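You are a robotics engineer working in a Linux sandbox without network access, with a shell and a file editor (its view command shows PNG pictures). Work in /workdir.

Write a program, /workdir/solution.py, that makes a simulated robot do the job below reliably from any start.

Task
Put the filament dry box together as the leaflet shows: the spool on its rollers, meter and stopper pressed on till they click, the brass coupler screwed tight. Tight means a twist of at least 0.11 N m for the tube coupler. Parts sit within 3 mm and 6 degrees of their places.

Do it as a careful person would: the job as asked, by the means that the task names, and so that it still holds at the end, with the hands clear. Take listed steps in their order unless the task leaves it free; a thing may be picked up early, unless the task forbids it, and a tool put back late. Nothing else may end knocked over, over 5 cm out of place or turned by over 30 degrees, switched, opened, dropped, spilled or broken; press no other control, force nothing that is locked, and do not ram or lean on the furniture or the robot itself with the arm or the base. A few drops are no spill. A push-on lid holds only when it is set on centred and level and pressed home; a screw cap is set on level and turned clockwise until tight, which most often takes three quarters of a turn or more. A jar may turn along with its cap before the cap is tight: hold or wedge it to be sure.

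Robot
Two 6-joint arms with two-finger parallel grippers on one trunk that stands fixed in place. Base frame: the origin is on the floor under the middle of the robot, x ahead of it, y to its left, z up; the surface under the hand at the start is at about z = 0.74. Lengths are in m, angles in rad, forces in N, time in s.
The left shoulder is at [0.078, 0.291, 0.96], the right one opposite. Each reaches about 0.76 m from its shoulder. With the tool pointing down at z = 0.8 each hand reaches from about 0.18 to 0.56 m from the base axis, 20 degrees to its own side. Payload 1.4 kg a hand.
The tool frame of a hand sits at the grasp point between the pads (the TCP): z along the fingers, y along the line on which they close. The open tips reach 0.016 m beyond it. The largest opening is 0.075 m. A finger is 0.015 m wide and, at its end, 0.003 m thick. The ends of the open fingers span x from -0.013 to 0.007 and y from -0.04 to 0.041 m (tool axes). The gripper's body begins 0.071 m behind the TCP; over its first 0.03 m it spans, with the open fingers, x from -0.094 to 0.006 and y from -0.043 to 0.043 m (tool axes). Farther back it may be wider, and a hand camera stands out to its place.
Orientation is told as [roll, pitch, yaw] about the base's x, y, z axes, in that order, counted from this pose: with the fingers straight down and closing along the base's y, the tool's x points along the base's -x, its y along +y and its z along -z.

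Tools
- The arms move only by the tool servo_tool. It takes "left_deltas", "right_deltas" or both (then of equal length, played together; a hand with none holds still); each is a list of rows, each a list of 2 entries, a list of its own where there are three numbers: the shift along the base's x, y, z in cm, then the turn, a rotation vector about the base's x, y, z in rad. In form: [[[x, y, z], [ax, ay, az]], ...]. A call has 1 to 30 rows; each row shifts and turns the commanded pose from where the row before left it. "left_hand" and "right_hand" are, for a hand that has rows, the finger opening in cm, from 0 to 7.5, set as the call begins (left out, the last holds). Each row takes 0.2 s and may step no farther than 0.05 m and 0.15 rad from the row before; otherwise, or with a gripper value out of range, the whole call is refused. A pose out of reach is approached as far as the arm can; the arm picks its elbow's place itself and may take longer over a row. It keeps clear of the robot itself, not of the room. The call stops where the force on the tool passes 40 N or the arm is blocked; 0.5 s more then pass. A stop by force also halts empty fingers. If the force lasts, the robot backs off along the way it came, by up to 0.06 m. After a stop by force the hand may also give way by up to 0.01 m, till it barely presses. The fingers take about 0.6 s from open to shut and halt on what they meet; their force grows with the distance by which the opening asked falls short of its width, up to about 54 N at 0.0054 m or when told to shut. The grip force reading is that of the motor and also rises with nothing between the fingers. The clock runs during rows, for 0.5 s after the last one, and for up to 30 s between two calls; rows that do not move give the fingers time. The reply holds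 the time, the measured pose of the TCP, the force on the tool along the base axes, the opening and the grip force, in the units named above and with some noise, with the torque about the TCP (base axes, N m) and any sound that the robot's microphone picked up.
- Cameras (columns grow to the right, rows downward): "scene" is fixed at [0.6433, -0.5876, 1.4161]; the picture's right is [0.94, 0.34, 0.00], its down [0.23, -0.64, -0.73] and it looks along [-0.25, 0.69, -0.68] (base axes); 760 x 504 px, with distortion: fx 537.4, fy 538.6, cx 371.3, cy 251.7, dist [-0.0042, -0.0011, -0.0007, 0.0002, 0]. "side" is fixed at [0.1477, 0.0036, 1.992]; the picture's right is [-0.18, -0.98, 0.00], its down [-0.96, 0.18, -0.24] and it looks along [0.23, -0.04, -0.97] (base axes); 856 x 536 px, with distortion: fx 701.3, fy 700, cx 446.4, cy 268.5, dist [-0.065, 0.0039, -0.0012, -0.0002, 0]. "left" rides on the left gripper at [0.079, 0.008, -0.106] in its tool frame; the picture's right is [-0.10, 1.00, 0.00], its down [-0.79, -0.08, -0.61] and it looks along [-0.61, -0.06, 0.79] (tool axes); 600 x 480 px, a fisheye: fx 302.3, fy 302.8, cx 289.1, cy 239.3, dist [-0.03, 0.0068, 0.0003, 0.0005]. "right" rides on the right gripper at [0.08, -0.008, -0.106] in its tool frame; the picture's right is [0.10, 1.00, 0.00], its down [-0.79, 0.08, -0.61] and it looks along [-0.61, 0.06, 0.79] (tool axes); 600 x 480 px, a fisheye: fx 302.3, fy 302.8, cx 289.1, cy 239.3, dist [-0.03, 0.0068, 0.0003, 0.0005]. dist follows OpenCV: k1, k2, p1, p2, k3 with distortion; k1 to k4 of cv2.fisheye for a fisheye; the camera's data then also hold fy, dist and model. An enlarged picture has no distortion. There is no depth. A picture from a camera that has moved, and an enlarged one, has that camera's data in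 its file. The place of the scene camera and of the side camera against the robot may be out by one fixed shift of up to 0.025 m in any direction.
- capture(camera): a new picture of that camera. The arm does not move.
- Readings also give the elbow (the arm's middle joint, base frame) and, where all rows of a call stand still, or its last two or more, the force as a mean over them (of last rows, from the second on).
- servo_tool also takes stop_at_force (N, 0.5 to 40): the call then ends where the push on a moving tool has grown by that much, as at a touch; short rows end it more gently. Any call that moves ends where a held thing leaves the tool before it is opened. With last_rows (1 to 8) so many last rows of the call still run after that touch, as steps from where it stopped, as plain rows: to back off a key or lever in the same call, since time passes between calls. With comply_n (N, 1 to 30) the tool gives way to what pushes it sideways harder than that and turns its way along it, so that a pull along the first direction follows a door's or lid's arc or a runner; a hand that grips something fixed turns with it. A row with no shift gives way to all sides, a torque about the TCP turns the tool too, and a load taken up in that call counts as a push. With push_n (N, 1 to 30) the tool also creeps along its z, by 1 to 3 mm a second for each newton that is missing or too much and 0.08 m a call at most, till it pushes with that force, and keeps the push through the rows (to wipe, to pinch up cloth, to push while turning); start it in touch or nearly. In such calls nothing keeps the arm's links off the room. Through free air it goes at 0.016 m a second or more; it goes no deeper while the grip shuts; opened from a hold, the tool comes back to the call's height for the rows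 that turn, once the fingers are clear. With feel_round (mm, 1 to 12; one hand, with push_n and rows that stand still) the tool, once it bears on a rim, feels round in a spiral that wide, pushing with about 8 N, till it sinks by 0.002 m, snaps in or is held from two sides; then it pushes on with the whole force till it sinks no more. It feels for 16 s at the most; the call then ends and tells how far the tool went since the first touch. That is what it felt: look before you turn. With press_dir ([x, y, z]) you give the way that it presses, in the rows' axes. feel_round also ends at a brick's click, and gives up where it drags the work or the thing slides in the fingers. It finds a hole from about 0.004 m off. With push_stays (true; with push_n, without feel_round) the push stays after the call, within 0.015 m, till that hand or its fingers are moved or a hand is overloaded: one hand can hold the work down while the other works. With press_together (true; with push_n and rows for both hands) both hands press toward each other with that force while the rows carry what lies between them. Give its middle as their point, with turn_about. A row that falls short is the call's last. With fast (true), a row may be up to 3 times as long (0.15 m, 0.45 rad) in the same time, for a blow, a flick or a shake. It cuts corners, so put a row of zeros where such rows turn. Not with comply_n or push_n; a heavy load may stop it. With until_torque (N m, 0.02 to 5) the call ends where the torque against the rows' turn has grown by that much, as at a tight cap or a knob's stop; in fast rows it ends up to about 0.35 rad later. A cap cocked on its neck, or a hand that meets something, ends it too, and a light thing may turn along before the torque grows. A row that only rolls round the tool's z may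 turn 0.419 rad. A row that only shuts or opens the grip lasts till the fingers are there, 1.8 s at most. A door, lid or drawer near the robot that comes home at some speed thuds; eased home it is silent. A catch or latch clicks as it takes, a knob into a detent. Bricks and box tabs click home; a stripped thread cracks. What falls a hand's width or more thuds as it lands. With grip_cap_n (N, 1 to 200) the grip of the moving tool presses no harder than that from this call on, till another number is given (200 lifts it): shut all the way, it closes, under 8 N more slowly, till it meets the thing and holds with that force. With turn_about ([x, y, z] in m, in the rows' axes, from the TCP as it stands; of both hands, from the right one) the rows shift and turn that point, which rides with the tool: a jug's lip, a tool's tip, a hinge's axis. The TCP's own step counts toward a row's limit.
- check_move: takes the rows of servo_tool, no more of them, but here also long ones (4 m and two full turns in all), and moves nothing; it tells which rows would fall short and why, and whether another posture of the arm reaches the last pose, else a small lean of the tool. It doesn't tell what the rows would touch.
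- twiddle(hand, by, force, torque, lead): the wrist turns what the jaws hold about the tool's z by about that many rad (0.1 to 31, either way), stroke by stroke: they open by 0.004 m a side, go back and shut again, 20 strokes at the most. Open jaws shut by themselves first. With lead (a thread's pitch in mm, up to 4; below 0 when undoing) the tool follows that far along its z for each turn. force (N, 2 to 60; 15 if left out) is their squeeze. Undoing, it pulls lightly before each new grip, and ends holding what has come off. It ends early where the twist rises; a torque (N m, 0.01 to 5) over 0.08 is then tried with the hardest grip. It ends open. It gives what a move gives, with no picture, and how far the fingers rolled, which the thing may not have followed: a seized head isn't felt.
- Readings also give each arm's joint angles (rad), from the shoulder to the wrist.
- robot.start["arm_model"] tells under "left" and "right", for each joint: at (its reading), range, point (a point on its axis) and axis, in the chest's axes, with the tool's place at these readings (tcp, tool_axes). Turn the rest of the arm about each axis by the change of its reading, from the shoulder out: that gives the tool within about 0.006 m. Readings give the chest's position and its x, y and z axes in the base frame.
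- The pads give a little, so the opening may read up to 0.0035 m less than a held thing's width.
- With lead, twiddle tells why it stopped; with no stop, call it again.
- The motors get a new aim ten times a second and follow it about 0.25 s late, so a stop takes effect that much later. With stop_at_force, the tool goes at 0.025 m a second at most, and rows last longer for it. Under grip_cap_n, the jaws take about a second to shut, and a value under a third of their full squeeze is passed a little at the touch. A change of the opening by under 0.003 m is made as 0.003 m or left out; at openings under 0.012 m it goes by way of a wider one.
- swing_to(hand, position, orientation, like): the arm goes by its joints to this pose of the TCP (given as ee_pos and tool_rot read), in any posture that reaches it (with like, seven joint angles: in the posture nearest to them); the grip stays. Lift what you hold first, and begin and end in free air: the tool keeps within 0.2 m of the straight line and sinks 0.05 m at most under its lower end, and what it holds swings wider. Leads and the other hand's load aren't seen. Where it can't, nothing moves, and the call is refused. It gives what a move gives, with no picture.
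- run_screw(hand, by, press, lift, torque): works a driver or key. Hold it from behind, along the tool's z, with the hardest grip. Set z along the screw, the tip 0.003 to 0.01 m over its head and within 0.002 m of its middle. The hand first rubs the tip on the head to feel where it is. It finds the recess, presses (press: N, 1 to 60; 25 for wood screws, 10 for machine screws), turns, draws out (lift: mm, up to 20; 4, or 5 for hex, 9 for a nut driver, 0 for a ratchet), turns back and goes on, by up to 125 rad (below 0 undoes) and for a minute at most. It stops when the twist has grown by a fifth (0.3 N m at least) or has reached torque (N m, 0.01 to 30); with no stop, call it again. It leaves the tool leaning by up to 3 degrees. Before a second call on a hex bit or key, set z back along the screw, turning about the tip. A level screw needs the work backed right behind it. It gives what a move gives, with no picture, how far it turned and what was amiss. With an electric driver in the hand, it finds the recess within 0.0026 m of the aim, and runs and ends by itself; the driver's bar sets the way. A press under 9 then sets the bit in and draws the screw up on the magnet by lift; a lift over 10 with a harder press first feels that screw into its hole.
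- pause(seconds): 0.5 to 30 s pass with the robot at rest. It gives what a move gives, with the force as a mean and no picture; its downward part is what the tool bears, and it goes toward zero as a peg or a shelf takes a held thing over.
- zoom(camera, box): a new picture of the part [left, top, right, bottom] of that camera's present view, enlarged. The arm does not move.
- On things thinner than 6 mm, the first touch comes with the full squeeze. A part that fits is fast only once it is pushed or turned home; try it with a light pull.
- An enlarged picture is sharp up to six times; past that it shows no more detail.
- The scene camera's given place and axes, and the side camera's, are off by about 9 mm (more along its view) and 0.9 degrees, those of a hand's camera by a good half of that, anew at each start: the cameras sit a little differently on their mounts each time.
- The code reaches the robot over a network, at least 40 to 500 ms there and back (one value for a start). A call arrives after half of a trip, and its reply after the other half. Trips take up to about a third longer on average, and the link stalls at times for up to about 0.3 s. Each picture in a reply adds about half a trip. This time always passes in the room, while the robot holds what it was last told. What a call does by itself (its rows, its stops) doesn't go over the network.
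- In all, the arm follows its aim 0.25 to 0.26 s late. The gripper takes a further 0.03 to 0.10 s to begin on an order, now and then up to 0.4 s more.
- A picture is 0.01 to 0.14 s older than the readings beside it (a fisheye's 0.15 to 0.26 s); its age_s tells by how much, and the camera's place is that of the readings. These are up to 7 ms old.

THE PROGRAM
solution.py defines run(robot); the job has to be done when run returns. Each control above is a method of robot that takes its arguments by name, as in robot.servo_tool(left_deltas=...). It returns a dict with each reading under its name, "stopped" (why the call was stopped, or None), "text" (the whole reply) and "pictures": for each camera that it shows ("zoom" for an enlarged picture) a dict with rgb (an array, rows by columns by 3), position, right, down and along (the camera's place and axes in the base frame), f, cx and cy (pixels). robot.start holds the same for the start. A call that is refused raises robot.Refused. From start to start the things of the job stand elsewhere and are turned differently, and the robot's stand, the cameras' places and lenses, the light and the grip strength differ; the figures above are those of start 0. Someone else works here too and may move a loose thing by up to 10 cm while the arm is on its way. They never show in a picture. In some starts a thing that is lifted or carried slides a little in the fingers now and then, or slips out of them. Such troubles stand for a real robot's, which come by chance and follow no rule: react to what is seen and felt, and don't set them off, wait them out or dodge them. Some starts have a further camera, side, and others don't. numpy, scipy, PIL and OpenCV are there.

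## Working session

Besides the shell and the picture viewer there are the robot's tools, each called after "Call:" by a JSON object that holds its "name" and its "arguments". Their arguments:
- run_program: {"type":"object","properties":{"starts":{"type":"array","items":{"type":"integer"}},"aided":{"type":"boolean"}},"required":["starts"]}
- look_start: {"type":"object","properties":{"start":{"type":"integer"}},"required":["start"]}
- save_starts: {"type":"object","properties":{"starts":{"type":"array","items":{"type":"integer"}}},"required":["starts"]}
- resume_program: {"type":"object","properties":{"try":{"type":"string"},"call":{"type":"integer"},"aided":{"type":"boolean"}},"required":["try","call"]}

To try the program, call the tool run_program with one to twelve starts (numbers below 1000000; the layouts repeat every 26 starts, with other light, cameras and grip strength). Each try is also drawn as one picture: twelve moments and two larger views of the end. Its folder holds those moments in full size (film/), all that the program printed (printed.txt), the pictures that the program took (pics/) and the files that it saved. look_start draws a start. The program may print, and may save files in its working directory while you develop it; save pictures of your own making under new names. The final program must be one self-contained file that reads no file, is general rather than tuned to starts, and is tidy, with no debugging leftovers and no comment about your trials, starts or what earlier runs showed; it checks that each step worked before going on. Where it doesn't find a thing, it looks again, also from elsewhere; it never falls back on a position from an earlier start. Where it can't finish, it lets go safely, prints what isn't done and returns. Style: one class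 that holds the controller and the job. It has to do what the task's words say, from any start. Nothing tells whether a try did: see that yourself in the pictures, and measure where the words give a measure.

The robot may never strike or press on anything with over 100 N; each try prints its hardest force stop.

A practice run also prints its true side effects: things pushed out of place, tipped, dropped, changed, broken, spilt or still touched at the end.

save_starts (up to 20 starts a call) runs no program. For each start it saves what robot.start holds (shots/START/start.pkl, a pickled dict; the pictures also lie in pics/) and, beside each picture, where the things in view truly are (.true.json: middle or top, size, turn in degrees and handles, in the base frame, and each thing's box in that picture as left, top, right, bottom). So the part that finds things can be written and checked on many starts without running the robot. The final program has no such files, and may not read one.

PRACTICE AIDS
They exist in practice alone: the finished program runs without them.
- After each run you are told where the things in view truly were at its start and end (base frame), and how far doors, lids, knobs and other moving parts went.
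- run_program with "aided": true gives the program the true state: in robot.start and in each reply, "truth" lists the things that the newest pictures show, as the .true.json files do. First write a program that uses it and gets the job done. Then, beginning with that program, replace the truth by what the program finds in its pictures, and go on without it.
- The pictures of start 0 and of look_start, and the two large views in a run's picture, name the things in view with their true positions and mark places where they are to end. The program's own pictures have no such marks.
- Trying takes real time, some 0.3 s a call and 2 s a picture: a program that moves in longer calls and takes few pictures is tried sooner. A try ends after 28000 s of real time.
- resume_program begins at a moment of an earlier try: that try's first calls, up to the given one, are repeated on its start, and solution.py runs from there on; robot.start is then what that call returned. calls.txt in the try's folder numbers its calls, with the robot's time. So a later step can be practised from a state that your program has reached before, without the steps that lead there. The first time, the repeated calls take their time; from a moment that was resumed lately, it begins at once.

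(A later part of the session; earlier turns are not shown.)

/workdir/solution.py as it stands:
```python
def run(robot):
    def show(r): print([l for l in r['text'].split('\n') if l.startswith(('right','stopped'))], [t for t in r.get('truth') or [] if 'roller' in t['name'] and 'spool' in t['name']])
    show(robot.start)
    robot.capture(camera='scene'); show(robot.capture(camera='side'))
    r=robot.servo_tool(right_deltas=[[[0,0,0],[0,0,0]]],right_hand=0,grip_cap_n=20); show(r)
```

Call:
{"name": "resume_program", "arguments": {"try": "045_start133", "call": 108, "aided": true}}

```text
start 133: the program ran to its end; ended at 284 s after 3 calls; force stops 0; side effects: dry roller1 is still touched; picture: runs/046_start133/film.png
truly, at the start (base frame, m): roller base middle [0.506, 0.067, 0.76], turned 177.0 degrees; spool roller middle [0.375, -0.303, 0.753], turned -50.0 degrees; desiccant cartridge middle [0.431, -0.1, 0.775], turned 130.0 degrees; spool roller middle [0.352, -0.219, 0.758], turned 92.0 degrees; desiccant cartridge middle [0.363, 0.095, 0.775], turned -130.0 degrees; sample spool middle [0.441, -0.322, 0.791], turned 136.0 degrees; clear hood middle [0.474, 0.208, 0.829], turned -1.0 degrees; humidity meter middle [0.552, -0.052, 0.754], turned -154.0 degrees; outlet stopper middle [0.309, 0.048, 0.754], turned -5.0 degrees; tube coupler middle [0.397, 0.3, 0.752], turned 12.0 degrees; roller rest middle [0.369, -0.191, 0.752], turned -91.0 degrees; dry box kit board middle [0.447, 0.003, 0.743], turned -91.0 degrees; spool cradle middle [0.525, -0.197, 0.753], turned -91.0 degrees; folded blue t-shirt middle [0.455, 0.445, 0.771], turned -89.0 degrees; folded blue t-shirt middle [0.465, 0.45, 0.75], turned -91.0 degrees
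truly, at the end (base frame, m): roller base middle [0.507, 0.068, 0.76], turned 178.0 degrees; spool roller middle [0.392, -0.33, 0.75], turned 126.0 degrees; desiccant cartridge middle [0.431, -0.099, 0.775], turned 130.0 degrees; spool roller middle [0.471, 0.07, 0.768], turned 178.0 degrees; desiccant cartridge middle [0.363, 0.095, 0.775], turned -130.0 degrees; sample spool middle [0.348, -0.069, 0.806], turned 29.0 degrees; clear hood middle [0.474, 0.208, 0.829], turned -1.0 degrees; humidity meter middle [0.552, -0.052, 0.754], turned -154.0 degrees; outlet stopper middle [0.309, 0.048, 0.754], turned -5.0 degrees; tube coupler middle [0.397, 0.3, 0.752], turned 12.0 degrees; roller rest middle [0.369, -0.191, 0.752], turned -91.0 degrees; shirt basket middle [0.48, -0.492, 0.77], turned -90.0 degrees; spool cradle middle [0.525, -0.197, 0.753], turned -91.0 degrees; blue t-shirt middle [0.487, -0.502, 0.777], its own corners (two of the hem, then the upper outer ends) [[0.464, -0.531, 0.745], [0.474, -0.472, 0.745], [0.458, -0.412, 0.745], [0.534, -0.547, 0.745]], the middle of its top edge [0.501, -0.475, 0.804], 19% lying open; folded blue t-shirt middle [0.455, 0.445, 0.771], turned -89.0 degrees; folded blue t-shirt middle [0.465, 0.45, 0.75], turned -91.0 degrees
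['right_ee_pos: [0.3931, -0.3372, 0.7577]', 'right_tool_rot: [-0.274, -0.337, 0.69]', 'right_ft_force: [-10.3, 2.8, 18.6]', 'right_mean force: [-10.76, 3.34, 18.76]', 'right_wrist_torque: [0.22, 0.32, -0.01]', 'right_opening: 0.0362', 'right_finger_force: 1.0', 'right_joint angles: [-0.033, 0.415, 0.0, 2.386, -0.089, 1.562, -0.674]', 'right_elbow: [0.186, -0.3039, 1.2021]', "right joints allow a turn about the tool's z of: [2.967, -1.396]"] [{'name': 'spool roller', 'centre': [0.398, -0.338, 0.751], 'size': [0.021, 0.073, 0.021], 'yaw': 125.0, 'tilt': 71, 'foot_top_z': [0.737, 0.764]}, {'name': 'spool roller', 'centre': [0.471, 0.07, 0.768], 'size': [0.021, 0.073, 0.021], 'yaw': 178.0, 'tilt': 11, 'foot_top_z': [0.756, 0.78]}]
[] [{'name': 'spool roller', 'centre': [0.398, -0.338, 0.751], 'size': [0.021, 0.073, 0.021], 'yaw': 125.0, 'tilt': 71, 'foot_top_z': [0.737, 0.764]}, {'name': 'spool roller', 'centre': [0.471, 0.07, 0.768], 'size': [0.021, 0.073, 0.021], 'yaw': 178.0, 'tilt': 11, 'foot_top_z': [0.756, 0.78]}]
['right_ee_pos: [0.3892, -0.3313, 0.7551]', 'right_tool_rot: [-0.233, -0.344, 0.69]', 'right_ft_force: [-9.5, 4.1, 16.7]', 'right_mean force: [-10.35, 4.12, 18.88]', 'right_wrist_torque: [0.09, 0.27, 0.0]', 'right_opening: 0.0153', 'right_finger_force: 16.2', 'right_joint angles: [-0.033, 0.419, 0.0, 2.384, -0.072, 1.527, -0.674]', 'right_elbow: [0.1872, -0.304, 1.2008]', "right joints allow a turn about the tool's z of: [2.967, -1.396]"] [{'name': 'spool roller', 'centre': [0.392, -0.33, 0.75], 'size': [0.021, 0.073, 0.021], 'yaw': 126.0, 'tilt': 37, 'foot_top_z': [0.736, 0.765]}, {'name': 'spool roller', 'centre': [0.471, 0.07, 0.768], 'size': [0.021, 0.073, 0.021], 'yaw': 178.0, 'tilt': 11, 'foot_top_z': [0.756, 0.78]}]
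```

```bash
cd /workdir && cp bak/final_045.py solution.py && cmp solution.py bak/final_045.py && echo same && wc -l solution.py && ls
```

```text
same
2319 solution.py
bak
dev
pics
runs
shots
solution.py
src
start0
states
tmp
```

```bash
cd /workdir; ls runs | tail -20; d=$(ls -d runs/045_start137); cat $d/printed.txt | head -50; sed -n 150,215p $d/calls.txt | cut -c1-220
```

```text
044_start16
044_start20
044_start22
044_start25
044_start3
044_start7
044_start9
045_start128
045_start129
045_start130
045_start131
045_start132
045_start133
045_start134
045_start135
045_start136
045_start137
045_start138
045_start139
046_start133
Trying again: the cartridge 1 slipped out of the fingers.
Trying again: the cartridge 1 slipped out of the fingers.
The dry box is put together.
150 392.5 s zoom
151 394.2 s servo_tool
152 395.5 s servo_tool
153 398.6 s servo_tool
154 399.0 s zoom
155 407.0 s servo_tool
156 414.2 s servo_tool
157 416.6 s servo_tool
158 417.1 s zoom
159 419.9 s servo_tool
160 422.0 s servo_tool
161 422.5 s zoom
162 425.0 s servo_tool
163 427.6 s servo_tool
164 430.6 s servo_tool
165 431.8 s swing_to
166 433.1 s servo_tool
167 434.5 s servo_tool
168 437.4 s servo_tool
169 444.6 s servo_tool
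170 446.5 s servo_tool
171 448.2 s swing_to
172 454.1 s servo_tool
173 454.6 s capture
174 461.1 s servo_tool
175 461.5 s capture
176 465.2 s servo_tool
177 465.6 s capture
178 469.0 s servo_tool
179 469.5 s capture
180 476.9 s servo_tool
181 477.4 s zoom
182 480.3 s servo_tool
183 482.0 s servo_tool
184 484.1 s servo_tool
185 484.6 s zoom
186 486.4 s servo_tool
187 489.0 s servo_tool
188 491.6 s servo_tool
189 492.0 s zoom
190 496.7 s servo_tool
191 497.9 s swing_to
192 502.5 s servo_tool
193 503.0 s capture
194 506.3 s servo_tool
195 506.7 s capture
196 511.6 s servo_tool
197 512.1 s capture
198 514.7 s servo_tool
199 515.2 s capture
200 528.0 s servo_tool
201 529.4 s servo_tool
202 530.6 s swing_to
203 537.7 s servo_tool
204 539.6 s servo_tool
205 540.1 s zoom
206 542.4 s servo_tool
207 543.9 s servo_tool
208 545.5 s servo_tool
209 547.1 s servo_tool
210 549.2 s servo_tool
211 549.7 s zoom
212 551.6 s servo_tool
213 553.2 s servo_tool
214 556.0 s servo_tool
215 558.5 s servo_tool
```

```bash
cd /workdir && cat src/g_control.py
```

```text
# ---------------------------------------------------------------- the robot and its job

OPEN = 0.075
STRIDE = np.array([0.07, 0.07, 0.08, 0.1, 0.1, 0.13])      # joint travel in one row
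PADDING = 0.015                                            # clearance kept on the way
STANDOFF = 0.045                                           # from here the fingers come straight in on a part
LIFT = 0.03                                                # a part is raised this far before it is carried off
SPARE = 0.02                                               # the fingers open this much wider than a part
STROKE = 22                                                # steps of ten degrees in a full stroke of the wrist
ATTEMPTS = 14                                              # for each part
HARD_TO_TURN = 2.5                                         # cost of screwing that is worth turning the hood round for
DETOUR = 2.0                                               # cost of putting a part down on its way
OFF_LEVEL = 0.005                                          # how far a level thing may seem to lean
ASTRAY = (0.019, 0.09)                                     # a hand that stays so far from its aim has met something
ASKEW = 8 * DEG                                            # a part that is put aside this much off its stand rights itself
FAR_SWIVELS = (0.35, -0.35, 0.7, -0.7, 1.05, -1.05)        # a part that isn't found in the fingers is looked for at these angles
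HOVER = 0.003                                              # a part is last lined up this far over the rim of its seat
HANDY = list(itertools.product([0.36], (-0.15, 0, 0.15)))                      # near these places parts are put aside
ALL_OVER = list(itertools.product((0.28, 0.42), np.arange(-0.4, 0.3, 0.1)))    # and near these if that is of no use


class Trouble(Exception):
    """A step that can't be done as things stand."""


class Bump(Trouble):
    """A touch where none was expected."""


class NoWay(Trouble):
    """A place that an arm can't get to."""


class Limit(Bump, NoWay):
    """A move that the robot has cut short by itself."""


def new_thing(name, frame):
    """carrier: the thing in whose seat it sits; fast: whether it is snapped or screwed home; turned: how far, so far."""
    return Record(name=name, kind=KINDS[name.split()[0]], pose=frame, carrier=None, fast=False, turned=0.0)


def is_home(thing):
    return thing.carrier is not None and (thing.fast or thing.kind.name not in FASTENED)


def is_bound(thing):
    """Whether a part can't have shifted on its carrier."""
    return thing.fast or thing.turned > 0.3


def is_level(thing):
    return thing.name == "base" or thing.name == "hood" and thing.carrier is not None and thing.pose[2, 2] > np.cos(3 * DEG)


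def unseat(thing):
    thing.carrier, thing.fast, thing.turned = None, False, 0.0


def top_of(thing):
    return carry(thing.pose, Z * thing.kind.shape.high[2])


def cheapest(plans):
    return min(plans, key=lambda plan: plan.cost, default=Record(cost=np.inf))


def rides_on(thing, carrier):
    return thing.carrier is not None and (thing.carrier is carrier or rides_on(thing.carrier, carrier))


class DryBoxJob:
    def __init__(self, robot):
        self.robot = robot
        self.random = np.random.default_rng(0)
        self.heard = ""
        self.arms = [self.new_arm(name, side) for name, side in (("left", 1), ("right", -1))]
        self.things, self.lost, self.board = {}, [], None
        self.unseen = UNSEEN
        self.sightings, self.views = [], []
        self.read(robot.start)

    # ------------------------------------------------------------ moving

    def new_arm(self, name, side):
        start = self.robot.start
        points, picture = start["arm_model"][name]["point"], start["pictures"][name]
        foot = shift(np.add(start["chest position"], [*points[0][:2], points[1][2]]))
        tool = self.reported_tool(start, name)
        mount = inverse(tool) @ lens_pose(picture)
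        return Record(name=name, side=side, foot=foot, errors=np.zeros(len(ERROR_SPREAD)), held=None,
                      command=solve_joints(inverse(foot) @ tool), play=FRICTION_LAG.copy(),
                      sense=np.zeros(6), load=0.0, engaged=False, adrift=False, mishaps=[],
                      lens={key: picture[key] for key in ("f", "fy", "cx", "cy", "dist", "model")},
                      size=np.array(picture["rgb"].shape[1::-1]), reported_mount=mount, mount=mount, tones=[])

    @staticmethod
    def reported_tool(reply, name):
        rotation = Rotation.from_euler("xyz", reply[name + "_tool_rot"]).as_matrix() @ np.diag([-1, 1, -1])
        return pose(rotation, reply[name + "_ee_pos"])

    def read(self, reply):
        self.reply = reply
        self.heard += reply.get("text", "")
        for arm in self.arms:
            arm.reading = solve_joints(inverse(arm.foot) @ self.reported_tool(reply, arm.name))
            arm.joints = arm.reading - BACKLASH * np.tanh((arm.command - arm.reading) / 0.003)
            if arm.held is not None:
                arm.held.pose = true_tool(arm) @ arm.grasp
            arm.opening = reply[arm.name + "_opening"]
            arm.force = np.array(reply.get(arm.name + "_mean force", reply[arm.name + "_ft_force"]))
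            arm.torque = np.array(reply[arm.name + "_wrist_torque"])

    def send(self, arm, commands, **options):
        """Play joint commands as rows of the servo."""
        rows, last = [], link_frames(arm.command)[-1]
        for command, tool in zip(commands, link_frames(np.array(commands))[-1]):
            step, last = between(last, tool), tool
            parts = int(max(length(step[:3]) / 0.048, length(step[3:]) / 0.145)) + 1
            rows += [(command, [list(step[:3] * 100 / parts), list(step[3:] / parts)])] * parts
        for k in range(0, len(rows), 30):
            try:
                reply = self.robot.servo_tool(**{arm.name + "_deltas": [row for _, row in rows[k:k + 30]]}, **options)
            except self.robot.Refused as refusal:
                raise NoWay(f"a move of the {arm.name} arm was refused ({refusal})") from refusal
            arm.command = rows[k:k + 30][-1][0]
            self.read(reply)
            stopped = reply["stopped"] or ("out of reach" if "out of reach" in reply["text"] else "")
            if stopped:
                for each in self.arms:
                    each.adrift = True
                self.regain(arm)
            if arm.held is not None and arm.opening < arm.width - 4 * MM:
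                thing, arm.held, arm.load = arm.held, None, 0.0
                raise self.missing(thing, "slipped out of the fingers")
            if stopped:
                arm.engaged = True
                raise (Bump if reply["stopped"] else Limit)(f"the {arm.name} arm was stopped ({stopped})")

    def missing(self, thing, how="is not where it was"):
        """Note that a thing has to be looked for, after what it is bound to; returns the trouble to raise."""
        self.lost += [thing.carrier] * is_bound(thing) + [thing]
        return Trouble(f"the {thing.name} {how}")

    def regain(self, arm):
        """After a stop the servo's aim is unknown: set it anew to where the arm stands."""
        arm.command, arm.sense, arm.adrift = arm.reading, np.zeros(6), False
        with contextlib.suppress(self.robot.Refused):
            self.read(self.robot.swing_to(hand=arm.name, position=self.reply[arm.name + "_ee_pos"],
                                          orientation=self.reply[arm.name + "_tool_rot"],
                                          like=self.reply[arm.name + "_joint angles"]))

    @staticmethod
    def give(arm, joints, point, force):
        """How far the joints' aim has to lead them for the tool to exert a force at a point of its frame."""
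        return tool_slopes(arm, joints, carry(true_tool(arm, joints), point))[:3].T @ force / STIFFNESS

    def slack(self, arm, joints):
        """The lead of the joints' aim at which they bear the load and their friction is idle."""
        if arm.held is None:
            return np.zeros(6)
        return self.give(arm, joints, carry(arm.grasp, arm.held.kind.shape.centre), Z * arm.load)

    def drive(self, arm, path, fine=False, free=True, **options):
        """Take the links along a path of joint angles, leading each joint by its friction lag.

        On a fine move a joint that keeps its direction keeps its lag. In free air the lag that is left at the end
        refines what is known of the friction.
        """
        path = np.array(path)
        moving = np.abs(path - arm.joints).max(0) > (1e-4 if fine else 0.002)
        commands, before, lag, earlier = [arm.command], arm.joints, arm.command - arm.joints, arm.sense
        for joints in path:
            arm.sense = np.where(moving & (np.abs(joints - before) > 1e-5), np.sign(joints - before), arm.sense)
            lead = np.where(fine & (arm.sense == earlier), lag, self.slack(arm, joints) + friction_lag(arm, joints))
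            commands.append(np.where(moving, joints + lead, commands[-1]))
            before = joints
        self.send(arm, commands[1:] + commands[-1:] * 2, **options)
        astray, strain = (length(between(true_tool(arm), true_tool(arm, aim)).reshape(2, 3)) / ASTRAY
                          for aim in (before, arm.command - self.slack(arm, before)))
        if free and astray.max() > 1 and strain.max() > 0.7:
            self.regain(arm)
            arm.engaged = True
            raise Bump(f"the {arm.name} hand met something")
        if free and not fine:
            arm.play = arm.play + 0.2 * np.clip(before - arm.joints, -0.01, 0.01) * moving * arm.sense

    def glide(self, arm, goal, pace=0.012, **options):
        """Take the tool to a pose along a straight line, by so many metres a row."""
        start = true_tool(arm)
        step = between(start, goal)
        count = int(max(length(step[:3]), length(step[3:]) * 0.2) / pace) + 1
        path = joints_for(arm, np.array([nudged(start, step * k / count) for k in range(count + 1)]))
        if joint_room(path[1:]).min() < np.clip(joint_room(path[0]), -0.02, 0.005):
            raise NoWay(f"the {arm.name} arm doesn't reach there")
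        self.drive(arm, path[1:] - path[0] + arm.joints, **options)

    def settle(self, arm, goal, point=PAD, within=(0.7 * MM, 2 * MM, 0.03), tries=6, fall=Z):
        """Bring a point of the tool to its place at a goal, within a level, a vertical and an angular tolerance.

        The level error is what would be left at the goal's height, going there along fall. Every joint that moves
        adds scatter, the more if it turns back, so only those move that are worth it. Returns whether any did.
        """
        weigh = np.eye(6)
        weigh[:2, 2] = -fall[:2] / fall[2]
        weigh /= np.repeat(within, [2, 1, 3])[:, None]
        for done in range(tries):
            tool = true_tool(arm)
            error = weigh @ np.r_[carry(goal, point) - carry(tool, point), between(tool, goal)[3:]]
            slopes = weigh @ tool_slopes(arm, arm.joints, carry(tool, point))
            options = []
            for chosen in itertools.product((0, 1), repeat=6):
                used = slopes * chosen
                step = np.linalg.solve(used.T @ used + np.eye(6) * 400, used.T @ error)
                scatter = np.where(step * arm.sense > 0, 0.0012, 0.0028) * length(used.T)
                options.append((length(np.r_[error - used @ step, scatter]), step))
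            step = min(options, key=lambda option: option[0])[1]
            if length(error) < 1 or not step.any():
                return done > 0
            self.drive(arm, [arm.joints + step], fine=True)
        return True

    def relax(self, arm):
        """Take the strain out of an arm that touches something."""
        arm.sense = np.zeros(6)
        self.send(arm, [arm.joints + self.slack(arm, arm.joints)] * 2)

    def grip(self, arm, opening, **options):
        self.send(arm, [arm.command], **{arm.name + "_hand": min(opening, OPEN) * 100}, **options)

    def obstacles(self, *excepted):
        solids = FURNITURE + self.unseen + (placed(self.board.kind.solids, self.board.pose) if self.board else [])
        sought = self.lost[:1] if self.unseen else []
        for thing in self.things.values():
            if all(thing is not other for other in [*excepted, *sought, *(arm.held for arm in self.arms)]):
                solids = solids + placed(thing.kind.solids, thing.pose)
        return solids

    def balls_of(self, arm, opening=None):
        """The hand and what it holds, as balls in the tool frame."""
        balls = hand_balls(arm.opening if opening is None else opening)
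        if arm.held is None:
            return balls
        load = arm.held.kind.balls
        return np.r_[balls, np.c_[carry(arm.grasp, load[:, :3]), load[:, 3]]]

    def route(self, arm, goal, balls):
        """Joint waypoints of a short clear way to a goal; a part is carried low and level."""
        def clear(origins, targets):
            path = origins[:, None] + (targets - origins)[:, None] * np.linspace(0, 1, 15)[1:, None]
            gone = [np.abs(path - end).max(-1) for end in (start, goal)]
            needed = np.minimum(padding, np.minimum(ends[0] + 0.06 * gone[0], ends[1] + 0.06 * gone[1]) - MM)
            return (arm_clearance(arm, path.reshape(-1, 6), balls, solids).reshape(needed.shape) >= needed).all(1)

        def passable(way):
            marks = np.concatenate([way[:1]] + [strides(a, b, 0.5) for a, b in zip(way, way[1:])])
            return clear(marks[:-1], marks[1:]).all()

        def cost(way):
            rows = (np.abs(np.diff(way, axis=0)) / STRIDE).max(1).sum() + len(way)
            if arm.held is None:
                return rows
            tools = true_tool(arm, np.r_[way, np.add(way[1:], way[:-1]) / 2])
            tilt = length(tools[:, None, 2, :3] - tools[[0, len(way) - 1], 2, :3]).min(1).max()
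            return rows + 100 * tools[:, 2, 3].max() + 400 * arm.held.kind.size * tilt

        if joint_room(goal) < 0:
            raise NoWay(f"the {arm.name} arm doesn't reach there")
        solids, start = self.obstacles(), arm.joints
        ends = arm_clearance(arm, np.array([start, goal]), balls, solids)
        for padding in (PADDING, PADDING, 0.7 * PADDING, 0.7 * PADDING):
            if passable([start, goal]):
                return [goal]
            first, last = (self.raised_from(arm, end, balls, solids, clear) for end in (start, goal))
            ways = sorted([[start, a, goal] for a in (*first, *last)] + [[start, a, b, goal] for a in first for b in last], key=cost)
            for way in ways[:40] + ways[40::len(ways) // 120 + 1]:
                if passable(way):
                    return way[1:]
        raise NoWay(f"no clear way for the {arm.name} arm")

    def raised_from(self, arm, end, balls, solids, clear):
        """Postures above a posture that can be reached from it in one clear move."""
        tool = true_tool(arm, end)
        heights = self.random.uniform(0.01, max(0.05, 1.12 - tool[2, 3]), 300)
        steps = self.random.normal(size=(300, 6)) * heights[:, None] * [0.35, 0.35, 0, 1, 1, 1] + heights[:, None] * np.r_[Z, 0, 0, 0]
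        steps[::2, 3:5] *= 0.2
        joints = joints_for(arm, np.array([nudged(tool, step) for step in steps]))
        joints = joints[joint_room(joints) > 0.06][:80]
        joints = joints[arm_clearance(arm, joints, balls, solids) > PADDING][:30]
        return joints[clear(np.tile(end, (len(joints), 1)), joints)] if len(joints) else joints

    def travel(self, arm, goal, opening=None):
        """Go to a posture by a clear way, easing in and out of each leg."""
        if arm.adrift:
            self.regain(arm)
        way = [arm.joints] + self.route(arm, goal, self.balls_of(arm, max(arm.opening, opening or 0)))
        path = []
        for start, end in zip(way, way[1:]):
            count = int(1.3 * (np.abs(end - start) / STRIDE).max()) + 2
            shares = np.arange(1, count + 1) / count
            path += list(start + (end - start) * (shares - 0.6 * np.sin(2 * np.pi * shares) / (2 * np.pi))[:, None])
        self.drive(arm, path, **({} if opening is None else {arm.name + "_hand": opening * 100}))

    def park(self, arm):
        tool = standing([0.25, 0.5 * arm.side, 0.985], arm.side * 45 * DEG) @ spin(Y * np.pi)
        goal = joints_for(arm, tool)
        if np.abs(goal - arm.joints).max() > 0.15:
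            self.travel(arm, goal)

    def nearest_first(self, frame):
        return sorted(self.arms, key=lambda arm: -arm.side * frame[1, 3])

    def choose(self, arm):
        """Make room for one arm to work."""
        self.park(self.arms[arm is self.arms[0]])

    # ------------------------------------------------------------ looking

    def picture(self, arm, box=None):
        """A view from a hand's camera, whole or enlarged."""
        reply = self.robot.capture(camera=arm.name) if box is None else self.robot.zoom(camera=arm.name, box=box)
        picture = reply["pictures"][arm.name if box is None else "zoom"]
        tone = wood_tone(picture["rgb"]) if box is None or not arm.tones else None
        if tone is not None and self.board is None:
            arm.tones.append(tone)
        lens = arm.lens if box is None else {key: picture[key] for key in ("f", "cx", "cy")}
        return self.posed(Record(rgb=picture["rgb"], lens=lens, arm=arm, joints=arm.joints, opening=arm.opening))

    @staticmethod
    def posed(view):
        """The view with its camera's pose and colour balance as they are known by now."""
        tool = true_tool(view.arm, view.joints)
        view.pose, view.blurs, view.open = tool @ view.arm.mount, {}, None
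        view.blockers = [(fingers_shape(round(view.opening, 3)), tool), (PALM, tool), (STAND, np.eye(4))]
        view.tone = np.median(view.arm.tones or [np.full(3, 5.1)], 0).astype(np.float32)
        return view

    def look_at(self, arm, point, radius):
        """An enlarged view of the ball around a point."""
        local = carry(inverse(true_tool(arm) @ arm.mount), point)
        half = np.clip(arm.lens["f"] * np.arcsin(min(1, radius / length(local))), 50, 200)
        middle = np.clip(project(arm.lens, local), half, arm.size - half)
        return self.picture(arm, [int(value) for value in np.r_[middle - half, middle + half]])

    def sight_fingers(self, arm, views):
        """Find how the camera really sits on the hand from pictures of the open fingers; returns how well they show it."""
        for view in views:
            view.pose, view.blockers = arm.reported_mount, [(PALM, np.eye(4))]
        starts = block((-6, 0, 6), (-6, 0, 6), (-12, 0, 12)) * MM @ arm.reported_mount[:3, :3].T
        found = max((fit(fingers_shape(OPEN), shift(start), views, [0.006] * 6, (8, 5, 3, 2, 1, 0.7), 300, np.eye(4))
                     for start in starts), key=lambda each: each.support)
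        found = fit(fingers_shape(OPEN), found.pose, views, [0.006] * 6, (2, 1, 0.7), prior=np.eye(4))
        arm.mount = inverse(found.pose) @ arm.reported_mount
        return found.support
```

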